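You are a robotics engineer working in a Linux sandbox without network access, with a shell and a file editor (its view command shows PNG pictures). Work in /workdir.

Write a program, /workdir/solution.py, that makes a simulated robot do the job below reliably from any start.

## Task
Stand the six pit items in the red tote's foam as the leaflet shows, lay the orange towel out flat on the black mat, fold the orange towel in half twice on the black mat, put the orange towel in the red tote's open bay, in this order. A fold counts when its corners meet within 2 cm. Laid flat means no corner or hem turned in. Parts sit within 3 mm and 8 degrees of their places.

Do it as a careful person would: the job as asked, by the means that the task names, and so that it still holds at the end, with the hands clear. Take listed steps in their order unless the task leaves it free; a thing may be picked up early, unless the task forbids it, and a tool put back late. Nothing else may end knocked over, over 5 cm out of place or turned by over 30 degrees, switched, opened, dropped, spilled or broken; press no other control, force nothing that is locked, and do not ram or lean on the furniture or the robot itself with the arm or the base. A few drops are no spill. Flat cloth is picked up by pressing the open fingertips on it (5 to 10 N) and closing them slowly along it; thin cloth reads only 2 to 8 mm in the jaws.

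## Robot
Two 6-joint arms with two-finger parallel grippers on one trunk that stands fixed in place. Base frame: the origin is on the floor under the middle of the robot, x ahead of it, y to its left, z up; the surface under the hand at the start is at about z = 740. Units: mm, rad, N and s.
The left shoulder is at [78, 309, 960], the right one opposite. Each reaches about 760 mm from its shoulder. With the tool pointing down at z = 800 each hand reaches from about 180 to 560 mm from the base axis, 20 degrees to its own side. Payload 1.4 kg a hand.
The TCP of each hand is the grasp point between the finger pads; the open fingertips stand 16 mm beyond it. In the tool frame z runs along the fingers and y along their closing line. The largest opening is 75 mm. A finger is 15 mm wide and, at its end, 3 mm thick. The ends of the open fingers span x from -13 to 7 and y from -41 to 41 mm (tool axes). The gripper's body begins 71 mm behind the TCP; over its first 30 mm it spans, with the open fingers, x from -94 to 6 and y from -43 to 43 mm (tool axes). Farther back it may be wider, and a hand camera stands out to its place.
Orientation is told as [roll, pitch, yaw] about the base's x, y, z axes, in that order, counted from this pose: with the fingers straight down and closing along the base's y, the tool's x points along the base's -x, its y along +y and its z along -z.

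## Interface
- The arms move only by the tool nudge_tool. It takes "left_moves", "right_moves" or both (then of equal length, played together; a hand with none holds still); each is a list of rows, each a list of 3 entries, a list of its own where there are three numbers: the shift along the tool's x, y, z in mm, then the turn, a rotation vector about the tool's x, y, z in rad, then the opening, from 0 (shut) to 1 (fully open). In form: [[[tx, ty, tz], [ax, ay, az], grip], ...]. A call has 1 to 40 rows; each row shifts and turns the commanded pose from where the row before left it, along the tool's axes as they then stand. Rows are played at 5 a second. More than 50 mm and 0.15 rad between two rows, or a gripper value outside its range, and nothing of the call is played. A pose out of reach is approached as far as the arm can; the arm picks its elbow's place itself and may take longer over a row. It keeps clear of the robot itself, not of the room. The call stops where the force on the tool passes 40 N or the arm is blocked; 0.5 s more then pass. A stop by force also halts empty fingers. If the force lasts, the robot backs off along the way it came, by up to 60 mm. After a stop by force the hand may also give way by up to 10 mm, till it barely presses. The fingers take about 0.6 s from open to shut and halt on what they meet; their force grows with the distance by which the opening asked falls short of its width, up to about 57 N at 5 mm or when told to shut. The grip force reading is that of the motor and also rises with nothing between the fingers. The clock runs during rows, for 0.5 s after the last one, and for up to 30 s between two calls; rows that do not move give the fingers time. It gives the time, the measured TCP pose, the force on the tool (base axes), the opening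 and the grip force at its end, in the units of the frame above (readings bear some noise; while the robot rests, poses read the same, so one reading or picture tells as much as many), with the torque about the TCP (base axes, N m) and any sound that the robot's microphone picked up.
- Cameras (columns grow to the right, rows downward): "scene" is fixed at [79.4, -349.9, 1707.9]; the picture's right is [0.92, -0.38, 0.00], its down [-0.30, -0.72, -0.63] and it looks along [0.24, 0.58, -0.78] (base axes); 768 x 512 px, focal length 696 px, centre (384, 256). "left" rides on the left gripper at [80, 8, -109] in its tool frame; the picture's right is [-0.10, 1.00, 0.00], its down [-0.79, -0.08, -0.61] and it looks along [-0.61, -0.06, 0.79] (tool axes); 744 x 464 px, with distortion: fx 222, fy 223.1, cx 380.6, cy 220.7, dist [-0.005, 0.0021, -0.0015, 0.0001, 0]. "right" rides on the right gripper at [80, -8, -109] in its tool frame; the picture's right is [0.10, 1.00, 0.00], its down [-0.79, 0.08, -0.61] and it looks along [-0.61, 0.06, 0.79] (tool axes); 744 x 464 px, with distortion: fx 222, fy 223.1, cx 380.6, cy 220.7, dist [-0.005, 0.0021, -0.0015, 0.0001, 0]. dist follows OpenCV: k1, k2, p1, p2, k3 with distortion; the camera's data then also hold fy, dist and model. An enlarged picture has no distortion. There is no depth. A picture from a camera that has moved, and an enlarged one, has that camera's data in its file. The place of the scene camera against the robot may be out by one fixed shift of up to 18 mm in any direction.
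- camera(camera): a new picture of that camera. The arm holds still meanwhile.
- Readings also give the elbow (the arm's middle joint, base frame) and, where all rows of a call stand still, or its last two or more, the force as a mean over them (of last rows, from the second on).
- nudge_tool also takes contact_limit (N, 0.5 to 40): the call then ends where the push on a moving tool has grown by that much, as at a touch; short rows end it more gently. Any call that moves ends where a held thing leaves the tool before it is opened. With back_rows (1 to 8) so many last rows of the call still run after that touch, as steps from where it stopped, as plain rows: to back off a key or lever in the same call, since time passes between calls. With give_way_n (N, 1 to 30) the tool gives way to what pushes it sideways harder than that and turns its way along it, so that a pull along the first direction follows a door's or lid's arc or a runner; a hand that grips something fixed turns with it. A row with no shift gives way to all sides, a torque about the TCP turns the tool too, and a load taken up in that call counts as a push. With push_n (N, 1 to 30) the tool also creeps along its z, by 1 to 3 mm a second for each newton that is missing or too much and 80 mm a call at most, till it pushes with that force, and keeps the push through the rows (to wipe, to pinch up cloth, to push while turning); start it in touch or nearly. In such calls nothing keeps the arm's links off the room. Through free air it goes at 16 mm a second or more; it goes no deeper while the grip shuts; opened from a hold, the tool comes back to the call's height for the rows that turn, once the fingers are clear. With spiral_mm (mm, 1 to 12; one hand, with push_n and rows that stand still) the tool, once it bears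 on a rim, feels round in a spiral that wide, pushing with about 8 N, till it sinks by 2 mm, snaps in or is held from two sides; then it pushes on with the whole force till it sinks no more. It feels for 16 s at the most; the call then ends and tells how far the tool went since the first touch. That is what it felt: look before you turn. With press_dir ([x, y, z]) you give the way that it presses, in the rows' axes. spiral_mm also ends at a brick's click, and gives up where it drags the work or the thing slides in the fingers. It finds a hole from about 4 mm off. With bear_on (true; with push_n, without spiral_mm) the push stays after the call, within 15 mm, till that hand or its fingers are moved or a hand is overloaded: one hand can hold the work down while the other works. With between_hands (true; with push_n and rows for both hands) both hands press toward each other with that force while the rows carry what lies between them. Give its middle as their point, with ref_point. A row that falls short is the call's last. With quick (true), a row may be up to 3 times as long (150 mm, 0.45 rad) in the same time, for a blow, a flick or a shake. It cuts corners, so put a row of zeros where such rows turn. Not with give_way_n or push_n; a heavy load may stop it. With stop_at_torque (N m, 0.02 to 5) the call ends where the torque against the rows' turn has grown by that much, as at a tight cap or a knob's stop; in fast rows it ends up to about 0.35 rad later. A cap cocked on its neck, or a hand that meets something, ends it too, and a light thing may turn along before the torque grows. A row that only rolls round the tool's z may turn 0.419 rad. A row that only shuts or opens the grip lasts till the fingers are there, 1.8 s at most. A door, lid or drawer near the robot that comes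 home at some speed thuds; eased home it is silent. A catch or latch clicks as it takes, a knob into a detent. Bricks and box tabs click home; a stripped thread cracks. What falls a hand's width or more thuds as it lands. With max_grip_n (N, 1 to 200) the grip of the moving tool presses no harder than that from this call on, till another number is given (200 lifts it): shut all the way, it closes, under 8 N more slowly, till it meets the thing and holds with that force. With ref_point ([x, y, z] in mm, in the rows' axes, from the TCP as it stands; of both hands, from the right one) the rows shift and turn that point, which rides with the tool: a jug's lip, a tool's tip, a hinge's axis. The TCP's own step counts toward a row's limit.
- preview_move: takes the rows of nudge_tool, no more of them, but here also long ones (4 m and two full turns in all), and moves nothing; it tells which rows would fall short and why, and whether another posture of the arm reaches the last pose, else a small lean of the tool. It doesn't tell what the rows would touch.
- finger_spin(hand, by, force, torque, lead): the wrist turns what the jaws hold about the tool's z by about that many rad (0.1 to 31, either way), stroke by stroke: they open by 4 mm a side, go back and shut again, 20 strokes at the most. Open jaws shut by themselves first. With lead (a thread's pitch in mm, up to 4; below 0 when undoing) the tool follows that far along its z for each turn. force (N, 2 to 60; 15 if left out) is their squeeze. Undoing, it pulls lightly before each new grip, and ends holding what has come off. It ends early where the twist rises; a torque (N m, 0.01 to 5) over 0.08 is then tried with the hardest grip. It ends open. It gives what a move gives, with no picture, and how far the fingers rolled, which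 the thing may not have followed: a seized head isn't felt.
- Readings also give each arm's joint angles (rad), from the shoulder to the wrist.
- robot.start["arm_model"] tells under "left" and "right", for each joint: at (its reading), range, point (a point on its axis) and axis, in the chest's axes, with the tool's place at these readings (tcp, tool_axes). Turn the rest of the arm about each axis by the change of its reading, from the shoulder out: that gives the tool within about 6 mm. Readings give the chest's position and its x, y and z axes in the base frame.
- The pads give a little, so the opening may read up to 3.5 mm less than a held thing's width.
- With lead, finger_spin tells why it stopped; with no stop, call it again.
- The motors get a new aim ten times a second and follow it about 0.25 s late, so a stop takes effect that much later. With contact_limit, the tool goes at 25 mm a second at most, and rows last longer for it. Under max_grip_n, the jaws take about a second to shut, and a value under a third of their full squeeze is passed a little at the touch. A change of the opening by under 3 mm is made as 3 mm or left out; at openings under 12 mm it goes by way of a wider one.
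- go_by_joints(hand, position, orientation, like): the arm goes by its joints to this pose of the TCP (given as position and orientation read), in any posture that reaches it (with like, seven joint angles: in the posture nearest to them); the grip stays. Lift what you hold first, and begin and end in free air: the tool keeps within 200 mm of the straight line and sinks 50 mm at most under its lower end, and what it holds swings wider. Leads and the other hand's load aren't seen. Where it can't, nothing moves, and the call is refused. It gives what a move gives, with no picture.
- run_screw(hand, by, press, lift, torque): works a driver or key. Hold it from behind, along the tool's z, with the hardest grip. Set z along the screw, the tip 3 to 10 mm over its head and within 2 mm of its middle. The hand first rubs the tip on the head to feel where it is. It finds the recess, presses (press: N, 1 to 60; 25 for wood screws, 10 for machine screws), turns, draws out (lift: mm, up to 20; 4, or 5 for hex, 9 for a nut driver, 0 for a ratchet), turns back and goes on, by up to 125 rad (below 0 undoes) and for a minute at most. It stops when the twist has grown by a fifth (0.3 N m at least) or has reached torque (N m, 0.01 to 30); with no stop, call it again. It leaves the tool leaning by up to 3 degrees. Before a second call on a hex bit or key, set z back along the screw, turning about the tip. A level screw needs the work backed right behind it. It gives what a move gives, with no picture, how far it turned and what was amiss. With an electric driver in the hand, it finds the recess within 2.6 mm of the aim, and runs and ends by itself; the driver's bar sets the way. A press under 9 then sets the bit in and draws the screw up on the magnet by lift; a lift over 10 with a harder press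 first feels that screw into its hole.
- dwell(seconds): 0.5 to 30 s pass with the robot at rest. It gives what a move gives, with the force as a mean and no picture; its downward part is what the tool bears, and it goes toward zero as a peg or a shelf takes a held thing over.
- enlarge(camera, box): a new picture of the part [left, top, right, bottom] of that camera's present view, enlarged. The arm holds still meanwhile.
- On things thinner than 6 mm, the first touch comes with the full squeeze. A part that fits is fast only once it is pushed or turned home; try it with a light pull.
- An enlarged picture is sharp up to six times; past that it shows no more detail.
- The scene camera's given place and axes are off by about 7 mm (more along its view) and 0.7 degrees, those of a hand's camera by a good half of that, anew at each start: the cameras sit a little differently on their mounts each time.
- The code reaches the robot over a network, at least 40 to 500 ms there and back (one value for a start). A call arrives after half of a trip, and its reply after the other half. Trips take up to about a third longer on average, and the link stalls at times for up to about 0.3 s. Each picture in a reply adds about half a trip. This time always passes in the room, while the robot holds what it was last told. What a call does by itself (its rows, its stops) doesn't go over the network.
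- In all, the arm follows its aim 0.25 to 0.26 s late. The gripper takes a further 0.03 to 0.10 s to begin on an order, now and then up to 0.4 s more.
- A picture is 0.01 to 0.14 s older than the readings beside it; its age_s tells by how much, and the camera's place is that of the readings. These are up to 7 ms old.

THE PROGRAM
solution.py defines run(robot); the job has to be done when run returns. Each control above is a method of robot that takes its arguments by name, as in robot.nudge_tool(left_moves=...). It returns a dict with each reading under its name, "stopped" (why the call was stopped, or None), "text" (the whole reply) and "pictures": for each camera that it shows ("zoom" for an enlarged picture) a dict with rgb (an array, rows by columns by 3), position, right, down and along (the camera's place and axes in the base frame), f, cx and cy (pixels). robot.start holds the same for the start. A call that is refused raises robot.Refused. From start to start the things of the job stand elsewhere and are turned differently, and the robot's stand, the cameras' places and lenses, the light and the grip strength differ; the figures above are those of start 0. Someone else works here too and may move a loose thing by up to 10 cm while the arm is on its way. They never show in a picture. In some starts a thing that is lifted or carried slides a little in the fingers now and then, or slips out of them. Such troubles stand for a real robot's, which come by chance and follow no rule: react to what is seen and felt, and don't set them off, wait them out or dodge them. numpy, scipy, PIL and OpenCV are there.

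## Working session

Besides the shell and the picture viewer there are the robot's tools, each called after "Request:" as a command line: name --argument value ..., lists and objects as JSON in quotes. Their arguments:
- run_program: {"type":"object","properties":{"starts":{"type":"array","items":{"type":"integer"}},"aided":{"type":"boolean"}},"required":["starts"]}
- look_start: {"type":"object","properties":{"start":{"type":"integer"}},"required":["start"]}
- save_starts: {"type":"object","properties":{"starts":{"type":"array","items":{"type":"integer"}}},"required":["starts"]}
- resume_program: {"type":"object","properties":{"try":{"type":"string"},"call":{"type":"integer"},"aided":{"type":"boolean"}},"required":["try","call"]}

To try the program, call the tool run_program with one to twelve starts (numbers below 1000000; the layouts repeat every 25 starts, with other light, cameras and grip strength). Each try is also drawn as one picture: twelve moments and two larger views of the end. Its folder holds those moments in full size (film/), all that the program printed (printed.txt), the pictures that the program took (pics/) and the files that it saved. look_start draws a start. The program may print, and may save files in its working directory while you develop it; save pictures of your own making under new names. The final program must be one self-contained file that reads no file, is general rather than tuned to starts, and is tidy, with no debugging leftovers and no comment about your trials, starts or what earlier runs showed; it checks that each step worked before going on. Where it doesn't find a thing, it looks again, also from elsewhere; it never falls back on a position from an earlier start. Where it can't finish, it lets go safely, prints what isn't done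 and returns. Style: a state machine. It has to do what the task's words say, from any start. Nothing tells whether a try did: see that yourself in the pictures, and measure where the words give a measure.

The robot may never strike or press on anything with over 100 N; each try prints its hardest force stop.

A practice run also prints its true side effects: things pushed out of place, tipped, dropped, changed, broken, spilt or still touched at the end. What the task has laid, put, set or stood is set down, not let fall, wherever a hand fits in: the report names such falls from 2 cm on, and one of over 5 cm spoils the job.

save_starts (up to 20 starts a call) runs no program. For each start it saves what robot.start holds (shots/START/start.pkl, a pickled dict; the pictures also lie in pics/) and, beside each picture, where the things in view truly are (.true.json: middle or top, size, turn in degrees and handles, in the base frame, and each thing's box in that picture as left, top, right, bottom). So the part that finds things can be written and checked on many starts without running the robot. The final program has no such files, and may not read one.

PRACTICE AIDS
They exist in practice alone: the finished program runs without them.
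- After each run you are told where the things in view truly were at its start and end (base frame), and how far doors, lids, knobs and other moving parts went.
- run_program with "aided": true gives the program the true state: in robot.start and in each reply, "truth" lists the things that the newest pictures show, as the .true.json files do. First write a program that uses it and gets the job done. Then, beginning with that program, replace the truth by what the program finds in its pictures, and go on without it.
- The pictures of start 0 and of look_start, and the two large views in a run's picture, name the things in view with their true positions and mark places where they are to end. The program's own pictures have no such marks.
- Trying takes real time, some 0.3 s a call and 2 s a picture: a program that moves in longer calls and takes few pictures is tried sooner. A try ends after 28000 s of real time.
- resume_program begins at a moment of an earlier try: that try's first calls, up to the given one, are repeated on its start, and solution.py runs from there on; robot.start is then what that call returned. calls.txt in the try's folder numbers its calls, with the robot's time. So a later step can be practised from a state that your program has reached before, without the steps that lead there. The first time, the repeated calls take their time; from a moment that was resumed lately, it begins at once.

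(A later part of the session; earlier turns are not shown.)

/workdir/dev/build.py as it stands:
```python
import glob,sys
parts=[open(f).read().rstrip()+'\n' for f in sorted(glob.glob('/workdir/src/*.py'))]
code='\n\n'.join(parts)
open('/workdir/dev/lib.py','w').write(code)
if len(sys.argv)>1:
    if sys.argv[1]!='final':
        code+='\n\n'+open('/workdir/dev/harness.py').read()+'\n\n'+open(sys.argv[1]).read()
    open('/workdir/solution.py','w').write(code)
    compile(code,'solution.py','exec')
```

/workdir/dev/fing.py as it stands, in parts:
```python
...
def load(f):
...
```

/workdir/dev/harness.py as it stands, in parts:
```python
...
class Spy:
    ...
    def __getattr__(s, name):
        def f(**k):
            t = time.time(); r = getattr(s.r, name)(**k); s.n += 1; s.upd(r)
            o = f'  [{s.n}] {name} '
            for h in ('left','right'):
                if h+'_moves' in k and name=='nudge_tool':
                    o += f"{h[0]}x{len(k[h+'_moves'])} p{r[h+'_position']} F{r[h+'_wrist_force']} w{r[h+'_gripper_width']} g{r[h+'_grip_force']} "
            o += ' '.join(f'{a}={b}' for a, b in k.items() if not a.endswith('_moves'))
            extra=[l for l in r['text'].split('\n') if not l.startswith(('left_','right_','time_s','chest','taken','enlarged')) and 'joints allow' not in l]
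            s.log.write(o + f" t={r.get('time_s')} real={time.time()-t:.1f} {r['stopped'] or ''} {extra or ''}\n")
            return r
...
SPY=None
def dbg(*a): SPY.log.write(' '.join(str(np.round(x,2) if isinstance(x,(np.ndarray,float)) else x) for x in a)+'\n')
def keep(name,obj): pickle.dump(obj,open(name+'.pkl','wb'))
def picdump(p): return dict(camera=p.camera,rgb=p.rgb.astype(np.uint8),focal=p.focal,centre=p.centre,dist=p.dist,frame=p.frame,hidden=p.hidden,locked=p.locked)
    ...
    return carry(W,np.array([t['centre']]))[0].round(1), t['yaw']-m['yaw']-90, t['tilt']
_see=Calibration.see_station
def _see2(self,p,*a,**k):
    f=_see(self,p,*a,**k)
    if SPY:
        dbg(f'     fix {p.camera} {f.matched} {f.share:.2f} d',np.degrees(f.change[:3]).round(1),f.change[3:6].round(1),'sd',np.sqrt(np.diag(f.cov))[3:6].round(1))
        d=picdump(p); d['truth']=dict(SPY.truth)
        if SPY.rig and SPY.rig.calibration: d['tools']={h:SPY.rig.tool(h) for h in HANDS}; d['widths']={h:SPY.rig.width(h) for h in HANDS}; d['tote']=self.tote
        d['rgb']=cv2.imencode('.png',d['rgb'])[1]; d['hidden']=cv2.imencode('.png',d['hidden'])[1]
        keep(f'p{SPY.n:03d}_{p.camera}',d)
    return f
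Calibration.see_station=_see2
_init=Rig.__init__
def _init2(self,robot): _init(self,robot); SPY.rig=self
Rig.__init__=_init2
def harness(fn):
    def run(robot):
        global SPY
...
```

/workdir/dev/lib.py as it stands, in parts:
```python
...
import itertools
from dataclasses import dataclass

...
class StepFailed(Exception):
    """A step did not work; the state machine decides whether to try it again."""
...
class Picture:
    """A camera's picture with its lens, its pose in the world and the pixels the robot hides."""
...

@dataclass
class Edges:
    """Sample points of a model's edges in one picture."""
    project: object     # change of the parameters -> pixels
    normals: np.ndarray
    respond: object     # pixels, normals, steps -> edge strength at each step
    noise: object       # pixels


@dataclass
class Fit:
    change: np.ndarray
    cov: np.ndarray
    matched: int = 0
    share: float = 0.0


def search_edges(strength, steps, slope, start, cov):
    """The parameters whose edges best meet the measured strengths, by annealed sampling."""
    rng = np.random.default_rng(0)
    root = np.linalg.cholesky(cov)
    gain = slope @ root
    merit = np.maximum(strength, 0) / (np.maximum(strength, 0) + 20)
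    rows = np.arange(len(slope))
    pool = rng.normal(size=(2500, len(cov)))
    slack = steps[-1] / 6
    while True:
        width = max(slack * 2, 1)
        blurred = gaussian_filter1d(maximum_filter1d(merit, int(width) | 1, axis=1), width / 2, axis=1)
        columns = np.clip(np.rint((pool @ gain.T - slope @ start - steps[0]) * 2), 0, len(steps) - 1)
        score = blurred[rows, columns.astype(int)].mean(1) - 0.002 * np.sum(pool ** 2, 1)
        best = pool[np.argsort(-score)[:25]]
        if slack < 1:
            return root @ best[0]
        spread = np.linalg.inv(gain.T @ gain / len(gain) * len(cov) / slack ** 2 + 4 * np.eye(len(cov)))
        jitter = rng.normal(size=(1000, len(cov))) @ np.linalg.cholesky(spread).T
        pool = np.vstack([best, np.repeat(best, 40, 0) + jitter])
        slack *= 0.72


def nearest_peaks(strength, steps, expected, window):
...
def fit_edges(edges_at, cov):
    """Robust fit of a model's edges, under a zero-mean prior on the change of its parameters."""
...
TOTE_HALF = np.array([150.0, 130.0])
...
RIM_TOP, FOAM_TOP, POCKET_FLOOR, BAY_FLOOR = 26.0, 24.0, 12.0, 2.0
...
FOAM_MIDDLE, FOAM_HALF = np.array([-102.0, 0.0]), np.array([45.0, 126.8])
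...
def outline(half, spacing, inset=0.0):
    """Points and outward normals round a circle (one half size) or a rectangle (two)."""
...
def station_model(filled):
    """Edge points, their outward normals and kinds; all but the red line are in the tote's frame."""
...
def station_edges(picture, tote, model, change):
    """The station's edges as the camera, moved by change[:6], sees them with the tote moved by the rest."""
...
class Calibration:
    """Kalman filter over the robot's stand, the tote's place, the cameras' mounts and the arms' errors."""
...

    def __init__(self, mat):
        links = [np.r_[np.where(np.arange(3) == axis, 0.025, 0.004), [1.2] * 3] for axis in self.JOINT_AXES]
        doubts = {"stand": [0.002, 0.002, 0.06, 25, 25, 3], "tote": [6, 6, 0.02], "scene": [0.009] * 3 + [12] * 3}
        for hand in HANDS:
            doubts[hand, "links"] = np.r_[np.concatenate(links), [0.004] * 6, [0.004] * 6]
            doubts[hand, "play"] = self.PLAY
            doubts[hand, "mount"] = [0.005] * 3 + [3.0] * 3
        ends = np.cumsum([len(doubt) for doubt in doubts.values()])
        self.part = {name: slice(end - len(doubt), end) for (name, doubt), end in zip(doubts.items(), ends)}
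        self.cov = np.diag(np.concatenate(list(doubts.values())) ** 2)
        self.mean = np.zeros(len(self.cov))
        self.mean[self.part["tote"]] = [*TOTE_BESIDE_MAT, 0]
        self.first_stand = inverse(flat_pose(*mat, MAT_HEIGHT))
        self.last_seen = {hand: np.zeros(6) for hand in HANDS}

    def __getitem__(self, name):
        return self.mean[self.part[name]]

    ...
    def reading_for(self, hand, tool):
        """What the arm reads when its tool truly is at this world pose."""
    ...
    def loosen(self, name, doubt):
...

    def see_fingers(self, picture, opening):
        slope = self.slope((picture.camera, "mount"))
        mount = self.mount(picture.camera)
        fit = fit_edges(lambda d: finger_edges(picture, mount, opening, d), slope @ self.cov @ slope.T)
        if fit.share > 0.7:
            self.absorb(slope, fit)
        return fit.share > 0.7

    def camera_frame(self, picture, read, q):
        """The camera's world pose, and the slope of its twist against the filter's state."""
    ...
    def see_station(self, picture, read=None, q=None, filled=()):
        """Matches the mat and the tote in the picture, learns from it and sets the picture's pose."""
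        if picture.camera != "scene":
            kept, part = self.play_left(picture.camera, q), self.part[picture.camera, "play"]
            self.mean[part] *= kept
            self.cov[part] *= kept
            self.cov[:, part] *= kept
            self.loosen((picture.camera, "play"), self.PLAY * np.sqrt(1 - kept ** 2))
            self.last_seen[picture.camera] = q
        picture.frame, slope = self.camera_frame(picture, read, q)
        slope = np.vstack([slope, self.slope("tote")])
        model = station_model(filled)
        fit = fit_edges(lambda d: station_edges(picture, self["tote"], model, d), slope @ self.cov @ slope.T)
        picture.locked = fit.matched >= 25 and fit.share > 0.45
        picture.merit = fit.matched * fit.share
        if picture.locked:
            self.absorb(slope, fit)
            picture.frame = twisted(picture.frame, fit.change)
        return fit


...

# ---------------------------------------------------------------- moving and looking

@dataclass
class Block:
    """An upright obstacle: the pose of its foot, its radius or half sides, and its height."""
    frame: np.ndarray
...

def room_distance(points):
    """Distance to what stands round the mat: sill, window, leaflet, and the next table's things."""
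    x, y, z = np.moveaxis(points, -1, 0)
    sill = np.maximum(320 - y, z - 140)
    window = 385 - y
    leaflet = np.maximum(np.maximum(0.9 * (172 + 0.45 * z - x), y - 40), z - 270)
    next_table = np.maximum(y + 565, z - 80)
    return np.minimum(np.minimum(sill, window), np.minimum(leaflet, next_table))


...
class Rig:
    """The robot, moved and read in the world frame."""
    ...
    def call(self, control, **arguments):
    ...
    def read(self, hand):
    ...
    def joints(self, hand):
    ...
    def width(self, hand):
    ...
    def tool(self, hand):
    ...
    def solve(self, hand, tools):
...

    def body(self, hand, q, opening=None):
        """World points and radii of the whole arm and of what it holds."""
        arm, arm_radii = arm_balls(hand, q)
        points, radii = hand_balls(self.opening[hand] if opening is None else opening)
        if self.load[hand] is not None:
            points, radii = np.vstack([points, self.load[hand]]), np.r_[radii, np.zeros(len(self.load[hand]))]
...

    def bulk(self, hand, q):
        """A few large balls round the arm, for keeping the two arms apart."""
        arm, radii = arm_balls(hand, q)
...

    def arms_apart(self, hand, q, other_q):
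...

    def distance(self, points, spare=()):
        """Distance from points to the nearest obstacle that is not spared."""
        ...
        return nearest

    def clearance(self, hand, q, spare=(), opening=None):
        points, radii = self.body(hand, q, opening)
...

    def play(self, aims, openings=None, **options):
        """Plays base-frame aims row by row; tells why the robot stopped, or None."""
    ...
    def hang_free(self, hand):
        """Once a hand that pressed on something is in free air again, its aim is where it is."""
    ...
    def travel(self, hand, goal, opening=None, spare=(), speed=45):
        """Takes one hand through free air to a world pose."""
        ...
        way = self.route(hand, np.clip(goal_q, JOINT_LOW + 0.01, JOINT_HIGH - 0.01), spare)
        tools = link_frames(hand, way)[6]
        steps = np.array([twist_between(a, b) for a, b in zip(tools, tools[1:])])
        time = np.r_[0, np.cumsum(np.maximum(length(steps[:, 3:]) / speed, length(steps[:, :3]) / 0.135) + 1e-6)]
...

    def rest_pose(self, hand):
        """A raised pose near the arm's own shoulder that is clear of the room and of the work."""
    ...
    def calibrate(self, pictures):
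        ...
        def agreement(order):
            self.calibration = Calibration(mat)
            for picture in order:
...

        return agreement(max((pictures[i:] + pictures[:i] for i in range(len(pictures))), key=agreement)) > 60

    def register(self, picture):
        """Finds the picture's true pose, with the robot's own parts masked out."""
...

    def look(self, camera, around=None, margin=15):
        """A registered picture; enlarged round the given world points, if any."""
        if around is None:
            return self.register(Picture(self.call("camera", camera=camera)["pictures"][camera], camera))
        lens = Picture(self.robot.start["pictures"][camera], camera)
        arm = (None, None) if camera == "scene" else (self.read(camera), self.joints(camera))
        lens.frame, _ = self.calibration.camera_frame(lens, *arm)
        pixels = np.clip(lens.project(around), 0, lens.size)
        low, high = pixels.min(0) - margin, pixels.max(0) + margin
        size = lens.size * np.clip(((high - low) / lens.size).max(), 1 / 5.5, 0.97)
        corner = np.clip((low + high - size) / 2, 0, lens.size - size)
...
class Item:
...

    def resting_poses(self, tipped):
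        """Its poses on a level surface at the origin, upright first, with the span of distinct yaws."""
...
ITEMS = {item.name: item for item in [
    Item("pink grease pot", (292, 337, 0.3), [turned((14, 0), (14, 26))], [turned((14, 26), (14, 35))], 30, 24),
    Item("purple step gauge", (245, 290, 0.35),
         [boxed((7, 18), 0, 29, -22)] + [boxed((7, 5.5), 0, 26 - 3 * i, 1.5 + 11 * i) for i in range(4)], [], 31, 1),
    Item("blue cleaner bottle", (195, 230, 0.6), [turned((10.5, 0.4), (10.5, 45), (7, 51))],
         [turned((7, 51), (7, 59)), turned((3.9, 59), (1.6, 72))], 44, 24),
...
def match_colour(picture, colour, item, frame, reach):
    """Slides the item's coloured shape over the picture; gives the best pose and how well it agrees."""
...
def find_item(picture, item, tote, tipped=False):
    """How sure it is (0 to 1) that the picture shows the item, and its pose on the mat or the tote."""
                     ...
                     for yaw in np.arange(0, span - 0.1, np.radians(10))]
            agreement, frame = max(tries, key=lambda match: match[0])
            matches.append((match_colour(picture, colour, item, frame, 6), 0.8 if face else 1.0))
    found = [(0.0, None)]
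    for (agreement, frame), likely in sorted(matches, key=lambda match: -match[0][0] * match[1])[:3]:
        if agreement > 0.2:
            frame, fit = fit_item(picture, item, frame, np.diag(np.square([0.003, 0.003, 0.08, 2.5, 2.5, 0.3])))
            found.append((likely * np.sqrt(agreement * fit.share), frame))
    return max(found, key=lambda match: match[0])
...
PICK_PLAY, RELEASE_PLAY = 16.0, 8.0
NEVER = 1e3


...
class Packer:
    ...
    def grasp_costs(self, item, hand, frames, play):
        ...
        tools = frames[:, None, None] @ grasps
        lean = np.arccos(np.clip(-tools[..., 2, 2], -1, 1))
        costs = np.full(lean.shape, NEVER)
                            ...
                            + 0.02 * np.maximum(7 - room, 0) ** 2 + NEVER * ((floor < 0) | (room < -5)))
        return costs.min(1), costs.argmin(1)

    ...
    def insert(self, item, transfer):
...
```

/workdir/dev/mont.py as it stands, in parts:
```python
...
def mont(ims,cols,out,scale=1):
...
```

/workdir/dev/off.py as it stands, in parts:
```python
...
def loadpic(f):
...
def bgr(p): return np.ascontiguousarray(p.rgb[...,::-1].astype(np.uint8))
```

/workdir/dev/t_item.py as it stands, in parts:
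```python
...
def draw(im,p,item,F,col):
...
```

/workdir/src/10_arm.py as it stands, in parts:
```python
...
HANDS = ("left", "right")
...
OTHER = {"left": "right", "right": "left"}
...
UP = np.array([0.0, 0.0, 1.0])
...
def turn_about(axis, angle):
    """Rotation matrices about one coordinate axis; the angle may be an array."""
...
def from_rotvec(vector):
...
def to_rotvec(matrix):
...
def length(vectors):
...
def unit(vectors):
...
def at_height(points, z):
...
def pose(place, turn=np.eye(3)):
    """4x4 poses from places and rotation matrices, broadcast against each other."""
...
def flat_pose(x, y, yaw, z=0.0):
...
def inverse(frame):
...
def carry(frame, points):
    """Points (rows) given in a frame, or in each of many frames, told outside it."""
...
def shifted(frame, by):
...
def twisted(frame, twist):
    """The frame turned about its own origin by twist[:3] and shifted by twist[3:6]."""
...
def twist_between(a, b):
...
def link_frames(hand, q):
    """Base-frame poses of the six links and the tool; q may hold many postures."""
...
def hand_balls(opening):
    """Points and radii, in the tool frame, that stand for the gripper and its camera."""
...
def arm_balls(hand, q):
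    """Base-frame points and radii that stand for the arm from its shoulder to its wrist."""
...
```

```bash
cd /workdir; for s in 1 4; do grep -e PLAN -e FAIL -e DONE -e after -e spiral -e miss -e seen runs/010_start$s/log.txt | cut -c1-330 | tail -n +$([ $s = 1 ] && echo 13 || echo 1); echo; done
```

```text
PLAN blue cleaner bottle left lean 22.53 w 21 True [-130.32 -349.11   12.  ] 0.21
  seen [  91.16 -111.48   -0.43] (array([  90., -111.,   36.]), -31.0, 0)
   miss [ 0.2  -0.12 13.5 ]
   after [ 0.01  0.39 12.49]
  [101] nudge_tool lx2 p[304.2, -191.9, 797.5] F[-1.9, 4.1, 8.9] w19.8 g32.3 push_n=8 spiral_mm=4 press_dir=[0.35714543925568043, 0.012221503877198368, 0.9339688271360275] t=141.6 real=13.9  ['the left tool went since the first touch: [0.3, 0.0, -0.1]']
   spiral [-0.62 -1.05 -0.77]
DONE blue cleaner bottle (array([-129., -351.,   48.]), -62.0, 0) [-130.25 -349.15   48.  ] (array([  -9., -392.,   12.]), -90.0, 0)
PLAN yellow oil bottle left lean 7.5 w 26 True [-130.24 -299.15   12.  ] 0.23
  seen [-22.18 -66.77  -0.32] (array([-22., -67.,  39.]), 48.0, 0)
   miss [-0.05 -0.75 15.05]
   after [ 0.44 -0.18 -1.18]
DONE yellow oil bottle (array([-129., -299.,   51.]), 79.0, 0) [-130.12 -299.6    51.  ] (array([  -9., -392.,   12.]), -90.0, 0)
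PLAN green battery tin left lean -0.01 w 32 False [-140. -150.    0.] 2.44
  seen [56.27 19.32 -0.25] (array([57., 20., 17.]), -11.0, 0)
DONE green battery tin (array([-139., -149.,   17.]), -90.0, 0) [-129.89 -469.61   29.  ] (array([  -9., -392.,   12.]), -90.0, 0)
PLAN green battery tin right lean -0.0 w 32 True [-129.89 -469.61   12.  ] 0.09
  seen [-139.11 -149.27   -0.21] (array([-139., -149.,   17.]), -90.0, 0)
   miss [ 0.31  0.51 14.09]
   after [-0.12 -0.16  0.68]
DONE green battery tin (array([-128., -469.,   29.]), 90.0, 0) [-129.93 -469.59   29.  ] (array([  -8., -391.,   12.]), -90.0, 0)
PLAN clear wheel tube right lean 7.49 w 32 True [-130.   -403.59   12.  ] 0.18
  seen [  20.66 -160.29    0.14] (array([  20., -160.,   24.]), -134.0, 0)
   miss [-0.21 -0.51 13.84]
   after [-0.4   0.67  0.54]
DONE clear wheel tube (array([-129., -404.,   36.]), -164.0, 0) [-129.8  -403.71   36.  ] (array([  -8., -391.,   12.]), -90.0, 0)

PLAN pink grease pot left lean -7.48 w 28 True [ -88.24 -450.87   12.  ] 0.24
  seen [ -37.71 -179.11    0.22] (array([ -38., -179.,   17.]), -23.0, 0)
   miss [-0.47 -0.37 14.13]
   after [-0.01  0.11  1.21]
DONE pink grease pot (array([ -89., -450.,   29.]), -112.0, 0) [ -88.25 -450.85   29.5 ] (array([ -10., -390.,   12.]), -90.0, 0)
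PLAN purple step gauge left lean 0.0 w 14 False [-140.   50.    0.] 0.94
  seen [-78.88 -45.26  -0.09] (array([-90., -45.,  14.]), 3.0, 0)
PLAN purple step gauge left lean -0.01 w 14 False [-140.   50.    0.] 0.94
  seen [-79.91 -45.81  -0.04] (array([-90., -45.,  14.]), 3.0, 0)
DONE purple step gauge (array([-136.,   44.,   14.]), 120.0, 0) [ -88.26 -355.86   26.5 ] (array([ -10., -390.,   12.]), -90.0, 0)
PLAN purple step gauge left lean -0.0 w 14 True [ -88.26 -355.86   12.  ] 0.07
  seen [-133.76   43.21    0.25] (array([-136.,   44.,   14.]), 120.0, 0)
PLAN purple step gauge left lean -0.02 w 14 True [ -88.26 -355.86   12.  ] 0.06
  seen [-140.55   51.68   -0.09] (array([-136.,   44.,   14.]), 120.0, 0)
PLAN purple step gauge left lean 0.01 w 14 True [ -88.26 -355.86   12.  ] 0.04
  seen [-134.17   43.03    0.16] (array([-136.,   44.,   14.]), 120.0, 0)
PLAN purple step gauge left lean -0.02 w 14 True [ -88.26 -355.86   12.  ] 0.04
  seen [-137.09   45.29   -0.  ] (array([-136.,   44.,   14.]), 120.0, 0)
PLAN blue cleaner bottle left lean 0.01 w 21 True [-130.26 -348.84   12.  ] 0.31
  seen [-109.8  -103.16   -0.37] (array([-110., -103.,   36.]), -126.0, 0)
   miss [-0.58 -0.01 13.87]
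   after [ 0.97 -0.65  0.6 ]
DONE blue cleaner bottle (array([-129., -349.,   48.]), -171.0, 0) [-130.24 -348.79   48.  ] (array([ -10., -390.,   12.]), -90.0, 0)
PLAN yellow oil bottle left lean -0.01 w 26 True [-130.26 -298.79   12.  ] 0.3
  seen [  13.29 -148.94   -0.3 ] (array([  13., -148.,   39.]), 93.0, 0)
   miss [-0.39  0.06 14.2 ]
   after [ 0.59 -0.34 -0.17]
DONE yellow oil bottle (array([-130., -299.,   51.]), 77.0, 0) [-130.3  -298.74   51.  ] (array([ -10., -390.,   12.]), -90.0, 0)
PLAN green battery tin left lean -0.0 w 32 True [-130.26 -468.74   12.  ] 0.08
  seen [ 47.22 -71.86  -0.37] (array([ 47., -71.,  17.]), 46.0, 0)
FAIL the left arm fell short (stopped in row 6 (left hand): the held thing left the tool; the commanded pose is now the measured one)
PLAN clear wheel tube left lean 7.55 w 32 True [-130.28 -402.74   12.  ] 0.21
  seen [ 114.99 -177.04   -0.1 ] (array([ 115., -176.,   24.]), -123.0, 0)
   miss [-0.37  0.31 13.53]
   after [ 0.2  -0.56  0.16]
DONE clear wheel tube (array([-130., -403.,   36.]), -168.0, 0) [-130.27 -402.74   36.  ] (array([ -10., -390.,   12.]), -90.0, 0)
```

View /workdir/runs/010_start4/film.png

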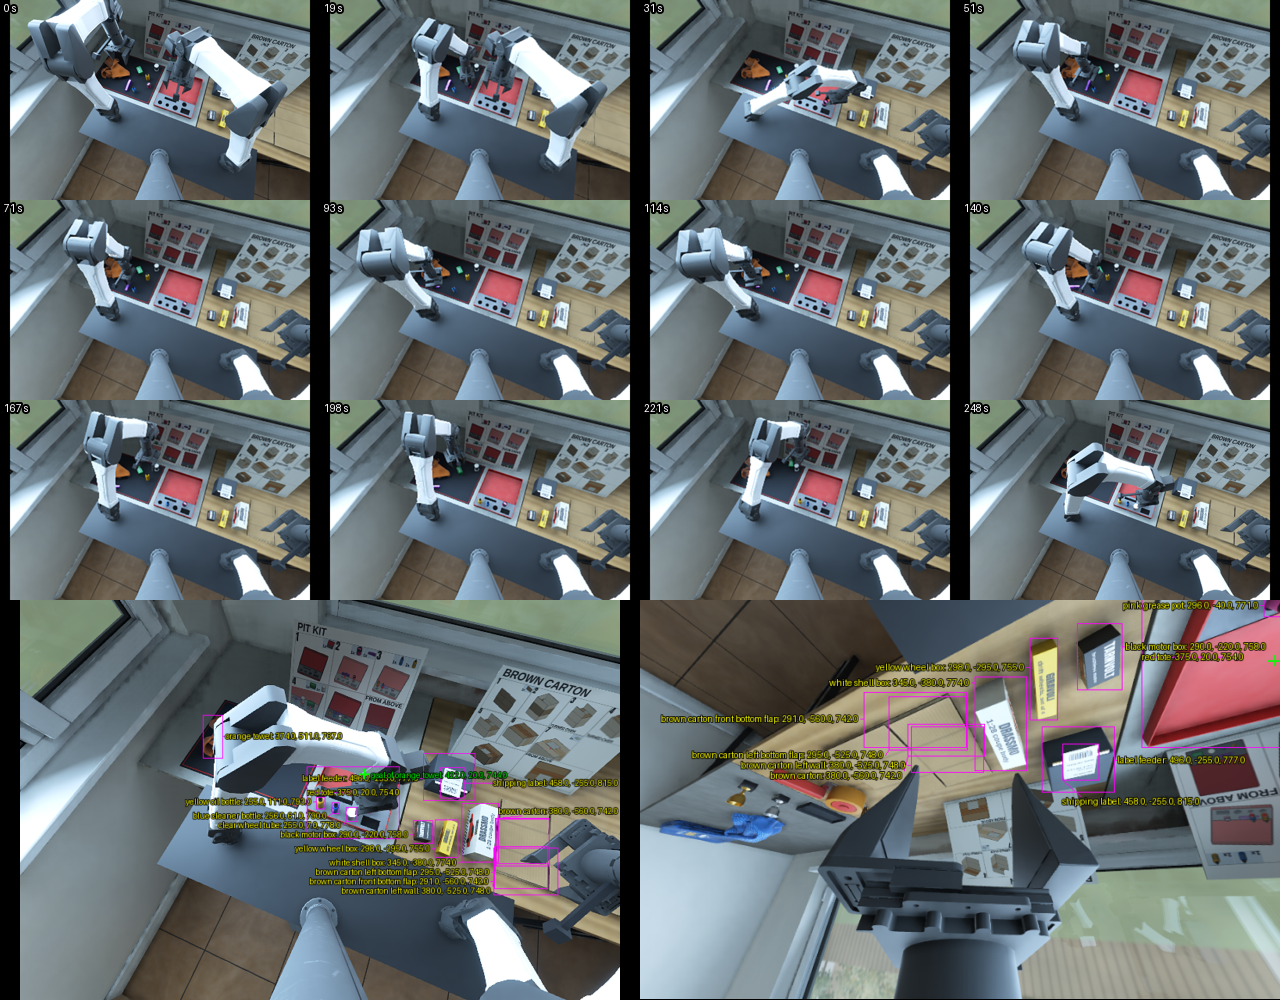

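```bash
cd /workdir; grep -n -A22 'PLAN green' runs/010_start4/log.txt | cut -c1-200 | tail -12; grep inhand runs/010_start4/log.txt | cut -c1-170; cd dev; cat > /tmp/a.py <<'EOF'
import sys,re; sys.path.insert(0,'/workdir/dev')
from t_item import *
L=open('../runs/010_start4/log.txt').read().split('\n'); ims=[]
it=ITEMS['purple step gauge']; k=0
for i,l in enumerate(L):
    if l.startswith('PLAN'): n=l
    if l.startswith('  seen') and 'gauge' in n and len(ims)<5:
        k=int(re.search(r'\[(\d+)\]',L[i-2]).group(1)); p=loadpic(f'../runs/010_start4/p{k:03d}_left.pkl'); im=bgr(p)
        c,F=find_item(p,it,p.d['tote'],True); draw(im,p,it,F,(0,255,0)); ims.append(im); print(k,c,F[2,2])
    if l.startswith('FAIL'):
        k=int(re.search(r'\[(\d+)\]',L[i+1]).group(1)); p=loadpic(f'../runs/010_start4/p{k:03d}_left.pkl'); ims.append(bgr(p))
mont(ims,3,'/tmp/m.png',.8)
EOF
python3 /tmp/a.py
```

```text
249-  [145] nudge_tool lx2 p[433.3, 340.2, 772.6] F[0.9, 0.6, -0.2] w48.2 g0.1  t=206.8 real=0.4  ['head pan, tilt: [0.368, 1.196]']
250-  [146] nudge_tool lx3 p[433.4, 341.2, 772.3] F[0.9, 0.4, 0.2] w31.6 g21.9 max_grip_n=35 t=208.3 real=0.8  ['head pan, tilt: [0.368, 1.196]']
251-  [147] nudge_tool lx1 p[433.0, 341.0, 772.2] F[-1.9, -0.2, 1.6] w31.4 g31.5  t=209.2 real=0.6  ['head pan, tilt: [0.368, 1.196]']
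252-  [148] nudge_tool lx4 p[427.5, 339.8, 805.1] F[0.2, 0.3, -1.5] w31.4 g31.2  t=210.6 real=1.3  ['head pan, tilt: [0.368, 1.196]']
253-  [149] nudge_tool lx21 p[515.3, 233.7, 890.2] F[0.1, 0.9, 0.3] w0.0 g43.0  t=213.7 real=1.7 stopped in row 6 (left hand): the held thing left the tool; the commanded pose is now the measured one 
254-FAIL the left arm fell short (stopped in row 6 (left hand): the held thing left the tool; the commanded pose is now the measured one)
255-  [150] camera camera=left t=None real=1.0  
256-     fix left 68 0.96 d [ 0.2 -0.2  0.1] [ 0.8  1.5 -0.3] sd [0.7 0.6 1. ]
257-(array([ 131., -127.,   17.]), 18.0, 0)
258-PLAN clear wheel tube left lean 7.55 w 32 True [-130.28 -402.74   12.  ] 0.21
259-  [151] nudge_tool lx6 p[502.6, 233.6, 828.3] F[-4.1, 2.0, 0.0] w75.0 g0.1  t=215.8 real=0.8  ['head pan, tilt: [0.368, 1.196]']
260-  [152] camera camera=left t=None real=1.0  
   inhand pink grease pot 40 1.0 [ 0.17 -0.71 -0.02] [ 0.63 -0.05 -0.81] tilt 1.34 [ -86.11 -449.27   57.5 ] (array([ -86., -449.,   57.]), -113.0, 0)
   inhand pink grease pot 40 1.0 [ 0.01 -0.07 -0.03] [ 0.05  0.01 -0.08] tilt 0.26 [ -87.52 -451.95   48.61] (array([ -87., -451.,   48.]), -113.0, 1)
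   inhand pink grease pot 32 0.82 [ 0.28 -4.89  0.03] [-1.56 -0.05  0.59] tilt 4.75 [ -88.46 -452.36   30.32] (array([ -89., -451.,   30.]), -113.0, 1)
   inhand purple step gauge 26 0.68 [  0.1  -11.78   0.6 ] [ 4.01 -0.08 -0.71] tilt 10.89 [-136.36   44.15   40.21] (array([-134.,   40.,   39.]), 119.0, 1)
   inhand blue cleaner bottle 35 0.69 [-0.48 -0.4  -0.01] [-0.2  -0.12 -0.28] tilt 1.72 [-127.77 -347.61   75.7 ] (array([-128., -347.,   76.]), -171.0, 2)
   inhand blue cleaner bottle 42 0.84 [-0.13 -0.32  0.01] [ 0.86  0.08 -1.34] tilt 0.41 [-131.6  -348.32   67.08] (array([-131., -348.,   66.]), -171.0, 1)
   inhand blue cleaner bottle 29 0.59 [ 0.72 -3.4   0.05] [-0.37 -0.23 -1.24] tilt 3.32 [-129.44 -349.8    50.2 ] (array([-129., -349.,   48.]), -171.0, 1)
   inhand yellow oil bottle 52 0.83 [ 0.34 -0.07 -0.  ] [ 0.27 -0.08  0.1 ] tilt 1.2 [-126.2  -295.78   79.7 ] (array([-126., -295.,   80.]), 78.0, 1)
   inhand yellow oil bottle 52 0.83 [ 0.01 -0.1  -0.01] [ 0.27 -0.01 -0.41] tilt 0.3 [-129.94 -298.43   68.83] (array([-130., -298.,   69.]), 78.0, 0)
   inhand yellow oil bottle 40 0.65 [-0.64 -4.19 -0.04] [-1.68  0.14  0.03] tilt 4.24 [-128.8  -299.57   50.82] (array([-130., -299.,   51.]), 78.0, 0)
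   inhand clear wheel tube 72 0.86 [ 0.24  0.08 -0.06] [-0.12 -0.11  0.04] tilt 0.97 [-124.31 -403.68   68.88] (array([-124., -403.,   69.]), -168.0, 1)
   inhand clear wheel tube 74 0.88 [ 0.02  0.02 -0.02] [ 0.02  0.01 -0.05] tilt 0.26 [-129.51 -402.88   54.19] (array([-129., -402.,   54.]), -168.0, 0)
   inhand clear wheel tube 37 0.45 [ 0.78 -6.46 -0.07] [-6.34 -0.76  5.3 ] tilt 6.41 [-127.28 -409.79   31.8 ] (array([-130., -403.,   36.]), -168.0, 0)Traceback (most recent call last):
  File "/tmp/a.py", line 9, in <module>
    c,F=find_item(p,it,p.d['tote'],True); draw(im,p,it,F,(0,255,0)); ims.append(im); print(k,c,F[2,2])
                                          ~~~~^^^^^^^^^^^^^^^^^^^^^
  File "/workdir/dev/t_item.py", line 5, in draw
    pts,nr=silhouette(p,item,F)
           ~~~~~~~~~~^^^^^^^^^^
  File "/workdir/dev/lib.py", line 1047, in silhouette
    pixels = picture.project(carry(frame, part))
                             ~~~~~^^^^^^^^^^^^^
  File "/workdir/dev/lib.py", line 96, in carry
    return points @ np.swapaxes(frame[..., :3, :3], -1, -2) + frame[..., None, :3, 3]
                                ~~~~~^^^^^^^^^^^^^
TypeError: 'NoneType' object is not subscriptable
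```

View /tmp/m.png

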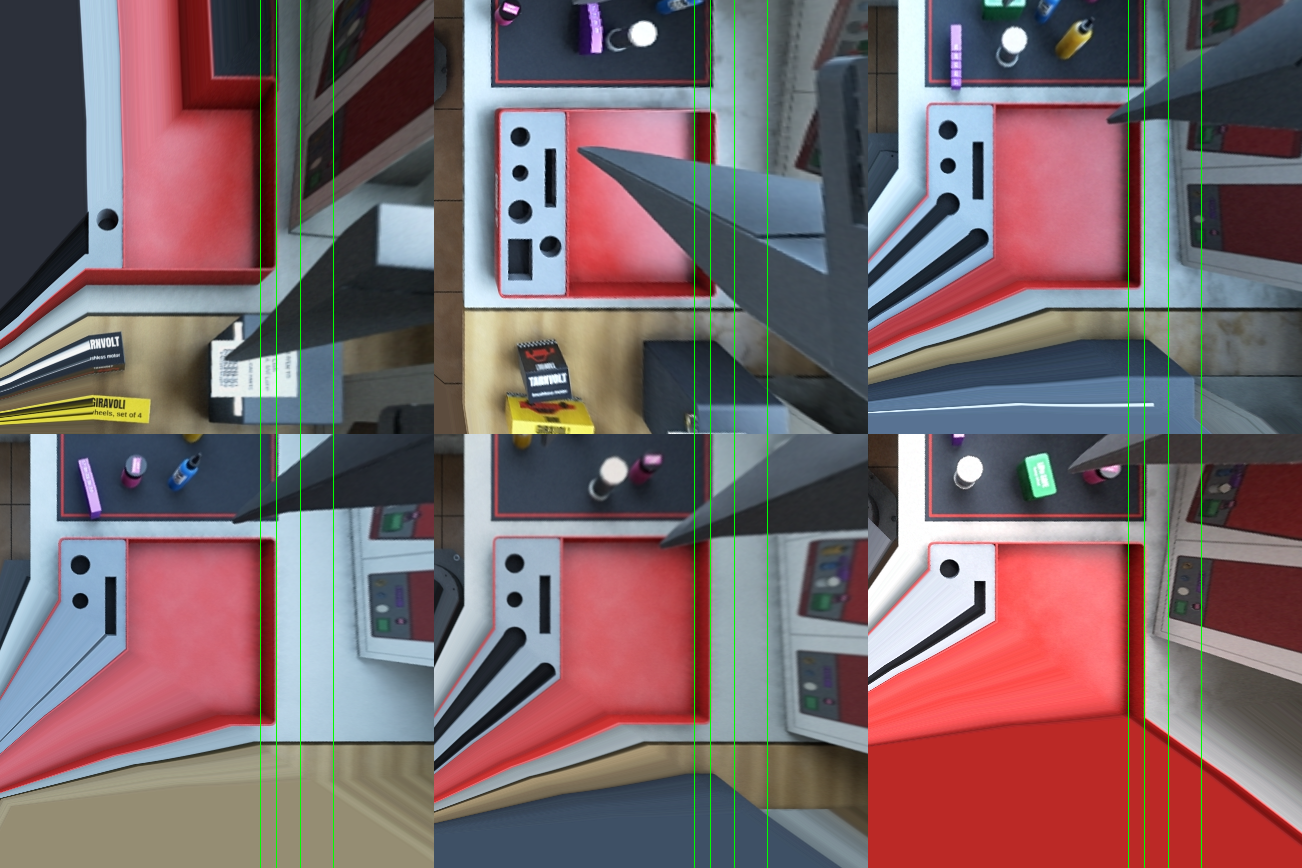

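```bash
cd /workdir; python3 - <<'EOF'
s=open('/workdir/dev/harness.py').read()
a=s.index('_see=Calibration'); b=s.index('_init=Rig')
s=s[:a]+'''_see=Calibration.see_station
def _see2(self,p,*a,**k):
    f=_see(self,p,*a,**k)
    if SPY and SPY.n: dbg(f'     fix {p.camera} {f.matched} {f.share:.2f} d',np.degrees(f.change[:3]).round(1),f.change[3:6].round(1),'sd',np.sqrt(np.diag(f.cov))[3:6].round(1),'tote',self['tote'].round(2))
    return f
Calibration.see_station=_see2
_reg=Rig.register
def _reg2(self,p,*a,**k):
    _reg(self,p,*a,**k)
    d=picdump(p); d['truth']=dict(SPY.truth); d['base']=self.calibration.base
    d['tools']={h:self.tool(h) for h in HANDS}; d['widths']={h:self.width(h) for h in HANDS}; d['tote']=self.calibration.tote
    d['rgb']=cv2.imencode('.png',d['rgb'])[1]; d['hidden']=cv2.imencode('.png',d['hidden'])[1]
    keep(f'p{SPY.n:03d}_{p.camera}',d)
    return p
Rig.register=_reg2
'''+s[b:]
s=s.replace("'taken','enlarged'","'taken','enlarged','head pan'")
open('/workdir/dev/harness.py','w').write(s)
EOF
cd dev; sed -i 's/im=bgr(p)$/im=bgr(p); p.hidden[:]=0/' /tmp/a.py; python3 /tmp/a.py
```

```text
39 0.6149159284841297 0.9999998943481557
42 0.6250660776559559 0.9999996426047044
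66 0.9143082640863801 0.9999996202650997
69 0.6692790897248595 0.9999999712420956
72 0.9347662709505855 0.9999985601039602
```

View /tmp/m.png

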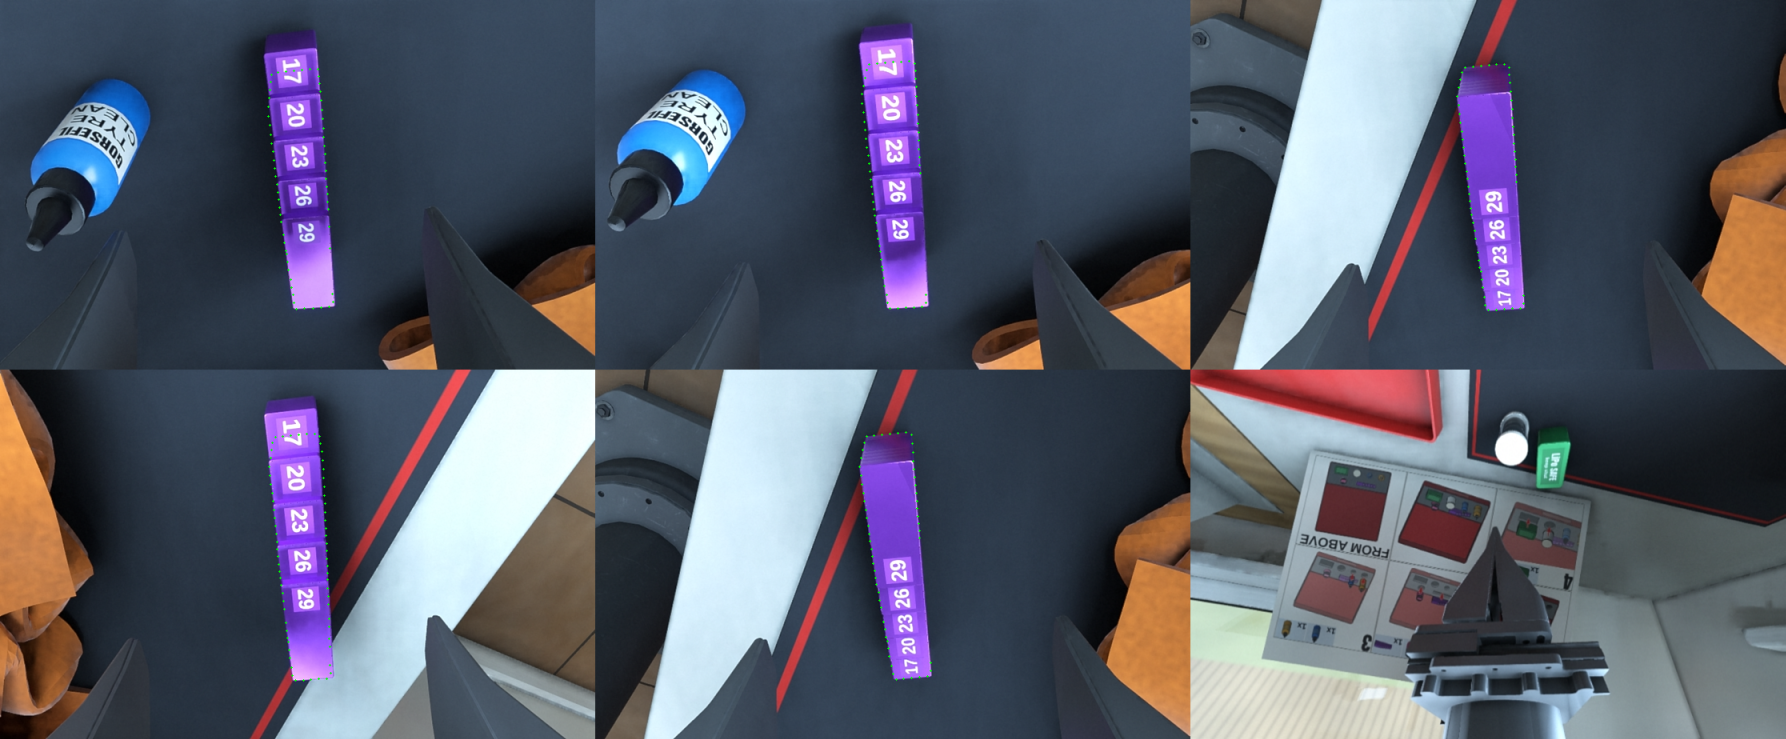

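```bash
cd /workdir; cat > dev/ed.py <<'EOF'
import glob
class Ed:
    def __init__(s,n): s.f=glob.glob(f'/workdir/src/{n}_*.py')[0] if isinstance(n,int) or n.isdigit() else n; s.s=open(s.f).read()
    def rep(s,a,b):
        assert s.s.count(a)==1,(s.s.count(a),a); s.s=s.s.replace(a,b); return s.save()
    def span(s,a,z,b):
        assert s.s.count(a)==1,(s.s.count(a),a); i=s.s.index(a); j=s.s.index(z,i+1) if z else len(s.s); s.s=s.s[:i]+b+s.s[j:]; return s.save()
    def before(s,a,b): return s.rep(a,b+a)
    def save(s): open(s.f,'w').write(s.s); return s
EOF
cd dev; python3 - <<'EOF'
from ed import Ed
e=Ed(30)
e.span('@dataclass\nclass Block','def room_distance','''@dataclass
class Block:
    """An upright obstacle: the pose of its foot, its radius or half sides, and its height."""
    frame: np.ndarray
    half: tuple
    height: float
    hollow: bool = False

    @property
    def top(self):
        return self.frame[2, 3] + self.height

    def across(self, points):
        """Level distance from the obstacle's side."""
        local = (points - self.frame[:3, 3]) @ self.frame[:3, :2]
        if len(self.half) == 1:
            return length(local) - self.half[0]
        across = corner_distance(abs(local[..., 0]) - self.half[0], abs(local[..., 1]) - self.half[1])
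        return abs(across + 1.5) - 1.5 if self.hollow else across

    def corners(self):
        foot = outline(self.half, sum(self.half) / 2)[0]
        return carry(self.frame, np.vstack([at_height(foot, 0.0), at_height(foot, self.height)]))


@dataclass
class Heap:
    """An upright obstacle over a convex outline that runs anticlockwise."""
    foot: np.ndarray
    top: float

    def across(self, points):
        outward = unit(np.roll(self.foot, -1, 0) - self.foot)[:, ::-1] * [1, -1]
        return (points[..., :2] @ outward.T - np.sum(self.foot * outward, 1)).max(-1)

    def corners(self):
        return np.vstack([at_height(self.foot, 0.0), at_height(self.foot, self.top / 2)])


def corner_distance(a, b):
    """Signed distance from a right-angled corner, given those from its two sides."""
    return np.hypot(np.maximum(a, 0), np.maximum(b, 0)) + np.minimum(np.maximum(a, b), 0)


''')
e.span('    def distance(self, points, spare=()):','    def clearance','''    def obstacles(self):
        base, tote = self.calibration.base, self.calibration.tote
        return {"trunk": Block(base @ pose([45, 0, 790]), (132, 442), 67),
                "mast": Block(base @ pose([-30, 0, 850]), (60,), 1000),
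                "rim": Block(tote, tuple(TOTE_HALF), RIM_TOP, hollow=True),
                "foam": Block(tote @ flat_pose(*FOAM_MIDDLE, 0), tuple(FOAM_HALF), FOAM_TOP), **self.blocks}

    def distance(self, points, spare=()):
        """Distance from points to the nearest obstacle that is not spared."""
        nearest = room_distance(points)
        if "table" not in spare:
            nearest = np.minimum(nearest, points[..., 2])
        for name, block in self.obstacles().items():
            if name not in spare:
                nearest = np.minimum(nearest, corner_distance(block.across(points), points[..., 2] - block.top))
        return nearest

    def pose_costs(self, hand, tools, opening, spare=()):
        """How awkward each tool pose is for working on the table; NEVER or more where it cannot be taken."""
        costs = np.full(tools.shape[:-2], NEVER)
        lean = np.arccos(np.clip(-tools[..., 2, 2], -1, 1))
        index = np.nonzero(lean < 1.0)
        q, margin = self.solve(hand, tools[index])
        margin = np.minimum(margin, self.solve(hand, shifted(tools[index], 50 * UP))[1] + 0.1)
        index, q, margin = tuple(axis[margin > 0.05] for axis in index), q[margin > 0.05], margin[margin > 0.05]
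        points, radii = self.body(hand, q, opening)
        floor = (self.distance(points, (*spare, *self.blocks)) - radii).min(-1)
        room = (self.distance(points, (*spare, "table", "foam", "rim", "towel")) - radii).min(-1)
        costs[index] = (lean[index] ** 2 + 6 * np.maximum(0.25 - margin, 0) + 0.1 * abs(q[:, 5])
                        + 0.02 * np.maximum(7 - room, 0) ** 2 + NEVER * ((floor < 0) | (room < -5)))
        if "towel" in self.blocks and "towel" not in spare:
            costs[index] += 0.03 * np.maximum(-(self.distance(points, spare) - radii).min(-1), 0)
        return costs

''')
e.before('    def rest_pose(self','''    def glide(self, hand, goal, gap=15, speed=15):
        """Carries a load level and low, round or over what is in the way, so that it cannot fall far."""
        self.hang_free(hand)
        start, share = self.tool(hand), np.linspace(0, 1, 40)[:, None]
        turn = goal[:3, :3] @ start[:3, :3].T
        yaw = np.arctan2(turn[1, 0] - turn[0, 1], turn[0, 0] + turn[1, 1])
        tilts = from_rotvec(share * to_rotvec(turn_about(2, -yaw) @ turn)) @ start[:3, :3]
        turns = turn_about(2, share.T * [[yaw], [yaw - np.copysign(2 * np.pi, yaw)]]) @ tilts
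        bows = np.random.default_rng(0).normal(size=(60, 2, 2)) * np.linspace(0, 90, 60)[:, None, None] * [[1], [0.5]]
        places = start[:3, 3] + share * (goal - start)[:3, 3] + at_height(np.sin(np.pi * share * [1, 2]) @ bows, 0.0)
        tools = pose(places[:, None], turns).reshape(-1, len(share), 4, 4)
        points, radii = self.hand_points(hand)
        points = carry(tools, points)
        ground = np.zeros(points.shape[:-1])
        for block in self.obstacles().values():
            ground = np.maximum(ground, block.top * (block.across(points) < radii + 10))
        lift = maximum_filter1d(np.maximum(ground + radii + gap - points[..., 2], 0).max(-1), 3)
        tools[..., 2, 3] += lift
        q, margin = self.solve(hand, tools)
        room = np.minimum((room_distance(points + lift[..., None, None] * UP) - radii).min(-1),
                          self.arms_apart(hand, q, self.joints(OTHER[hand])))
        bad = (margin < 0.02) | (room < min(gap, room[:, [0, -1]].min() - 1))
        cost = np.sum(length(np.diff(tools[..., :3, 3], axis=1)) * (20 + lift[:, 1:]), 1) + 1e7 * bad.any(1)
        if cost.min() >= 1e7:
            return self.travel(hand, shifted(goal, 25 * UP), speed=speed)
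        marks = [self.aim[hand]] + [self.calibration.reading_for(hand, tool) for tool in tools[cost.argmin()]]
        self.pass_through(hand, np.array(marks), speed)

    def pass_through(self, hand, marks, speed, opening=None):
        """Plays a chain of base-frame aims at an even pace."""
        steps = np.array([twist_between(a, b) for a, b in zip(marks, marks[1:])])
        time = np.r_[0, np.cumsum(np.maximum(length(steps[:, 3:]) / speed, length(steps[:, :3]) / 0.135) + 1e-6)]
        rows = np.interp(np.linspace(0, time[-1], int(np.ceil(time[-1])) + 1)[1:-1], time, np.arange(len(marks)))
        aims = [twisted(marks[int(row)], steps[int(row)] * (row % 1)) for row in rows] + [marks[-1]] * 2
        stopped = self.play({hand: aims}, None if opening is None else {hand: opening})
        if stopped or length(self.read(hand)[:3, 3] - marks[-1][:3, 3]) > 30:
            raise StepFailed(f"the {hand} arm fell short ({stopped})")

''')
e.span('        tools = link_frames(hand, way)[6]\n','    def glide','''        self.pass_through(hand, np.concatenate([self.aim[hand][None], link_frames(hand, way[1:])[6]]), speed, opening)

''')
e.span('    def body(self','    def bulk','''    def hand_points(self, hand, opening=None):
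        """Tool-frame points and radii of the hand and of what it holds."""
        points, radii = hand_balls(self.width(hand) if opening is None else opening)
        if self.load[hand] is None:
            return points, radii
        return np.vstack([points, self.load[hand]]), np.r_[radii, np.zeros(len(self.load[hand]))]

    def body(self, hand, q, opening=None):
        """World points and radii of the whole arm and of what it holds."""
        arm, arm_radii = arm_balls(hand, q)
        points, radii = self.hand_points(hand, opening)
        points = np.concatenate([carry(link_frames(hand, q)[6], points), arm], -2)
        return carry(self.calibration.base, points), np.r_[radii, arm_radii]

''')
e.span('    def look(self','        pixels = np.clip(lens','''    def look(self, camera, around=None, margin=15):
        """A registered picture; enlarged round the given world points, if any."""
        if around is None or camera == "scene":
            lens = self.register(Picture(self.call("camera", camera=camera)["pictures"][camera], camera))
            if around is None:
                return lens
        else:
            lens = Picture(self.robot.start["pictures"][camera], camera)
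            lens.frame, _ = self.calibration.camera_frame(lens, self.read(camera), self.joints(camera))
''')
e.rep('# ---------------------------------------------------------------- moving and looking\n','# ---------------------------------------------------------------- moving and looking\n\nNEVER = 1e3\n\n')
e=Ed(25)
e.span('        picture.frame, slope = self.camera_frame(picture, read, q)\n        slope = np.vstack','        picture.locked = fit','''        else:
            self.loosen("scene", np.repeat([0.002, 1.5], 3) * (1 + 8 * length(picture.stated[:3, 2] - self.gaze)))
            self.gaze = picture.stated[:3, 2]
        picture.frame, slope = self.camera_frame(picture, read, q)
        slope = np.vstack([slope, self.slope("tote")])
        model = station_model(filled)

        def match(tote, doubt):
            cov = slope @ self.cov @ slope.T + np.diag(np.r_[np.zeros(6), doubt] ** 2)
            return fit_edges(lambda d: station_edges(picture, tote, model, d), cov)

        fit = match(self["tote"], np.zeros(3))
        if self.settled and fit.share < 0.7:
            moved = self["tote"] + match(self["tote"], [40, 40, 0.15]).change[6:]
            second = match(moved, [6, 6, 0.04])
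            if second.share > 0.75 and second.matched > max(60, fit.matched + 30):
                self.move_tote(moved)
                fit = second
''')
e.before('    def see_fingers','''    def move_tote(self, place):
        self.mean[self.part["tote"]] = place
        self.loosen("tote", [6, 6, 0.04])

''')
e.rep('''        self.last_seen = {hand: np.zeros(6) for hand in HANDS}
''','''        self.last_seen = {hand: np.zeros(6) for hand in HANDS}
        self.gaze = gaze
        self.settled = False
''')
e.rep('def __init__(self, mat):','def __init__(self, mat, gaze=UP):')
e=Ed(30)
e.rep('self.calibration = Calibration(mat)','self.calibration = Calibration(mat, pictures[0].stated[:3, 2])')
e.rep('''        return agreement(max((pictures[i:] + pictures[:i] for i in range(len(pictures))), key=agreement)) > 60
''','''        merit = agreement(max((pictures[i:] + pictures[:i] for i in range(len(pictures))), key=agreement))
        self.calibration.settled = True
        return merit > 60
''')
e=Ed(35)
e.rep('''            agreement, frame = max(tries, key=lambda match: match[0])
            matches.append((match_colour(picture, colour, item, frame, 6), 0.8 if face else 1.0))
''','''            _, frame = max(tries, key=lambda match: match[0])
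            for yaw in np.arange(0, span - 0.1, np.pi):
                either_way = frame @ inverse(rest) @ flat_pose(0, 0, yaw) @ rest
                matches.append((match_colour(picture, colour, item, either_way, 14), 0.85 if face else 1.0))
''')
e.rep("match[1])[:3]:","match[1])[:4 + 2 * tipped]:")
e.rep("np.sqrt(agreement * fit.share)","agreement ** 0.4 * fit.share ** 0.6")
e.before('    def resting_poses','''    def sunk(self):
        """What shows of the item above the foam when it is seated."""
        lowest = [-np.inf, -np.inf, FOAM_TOP - POCKET_FLOOR]
        coloured, dark = ([np.maximum(part, lowest) for part in parts if part[:, 2].max() > lowest[2]]
                          for parts in (self.coloured, self.dark))
        return replace(self, coloured=coloured, dark=dark)

''')
Ed('00').rep('import dataclass','import dataclass, replace')
e=Ed(40)
e.rep('NEVER = 1e3\n','')
e.span('        lean = np.arccos(np.clip(-tools','        return costs.min(1)','''        costs = np.zeros(tools.shape[:-2]) + extra
        for width in set(widths):
            costs[..., widths == width] += self.rig.pose_costs(hand, tools[:, :, widths == width], width + play,
                                                               (item.name,))
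''')
EOF
python3 build.py; python3 /tmp/a.py
```

```text
39 0.8879708812265945 0.9999999987115187
42 0.8694905095314674 0.999999996775906
66 0.9243280294801898 0.9999996202650997
69 0.8962530798299281 0.9999999994048139
72 0.9474633658071475 0.9999985601039602
```

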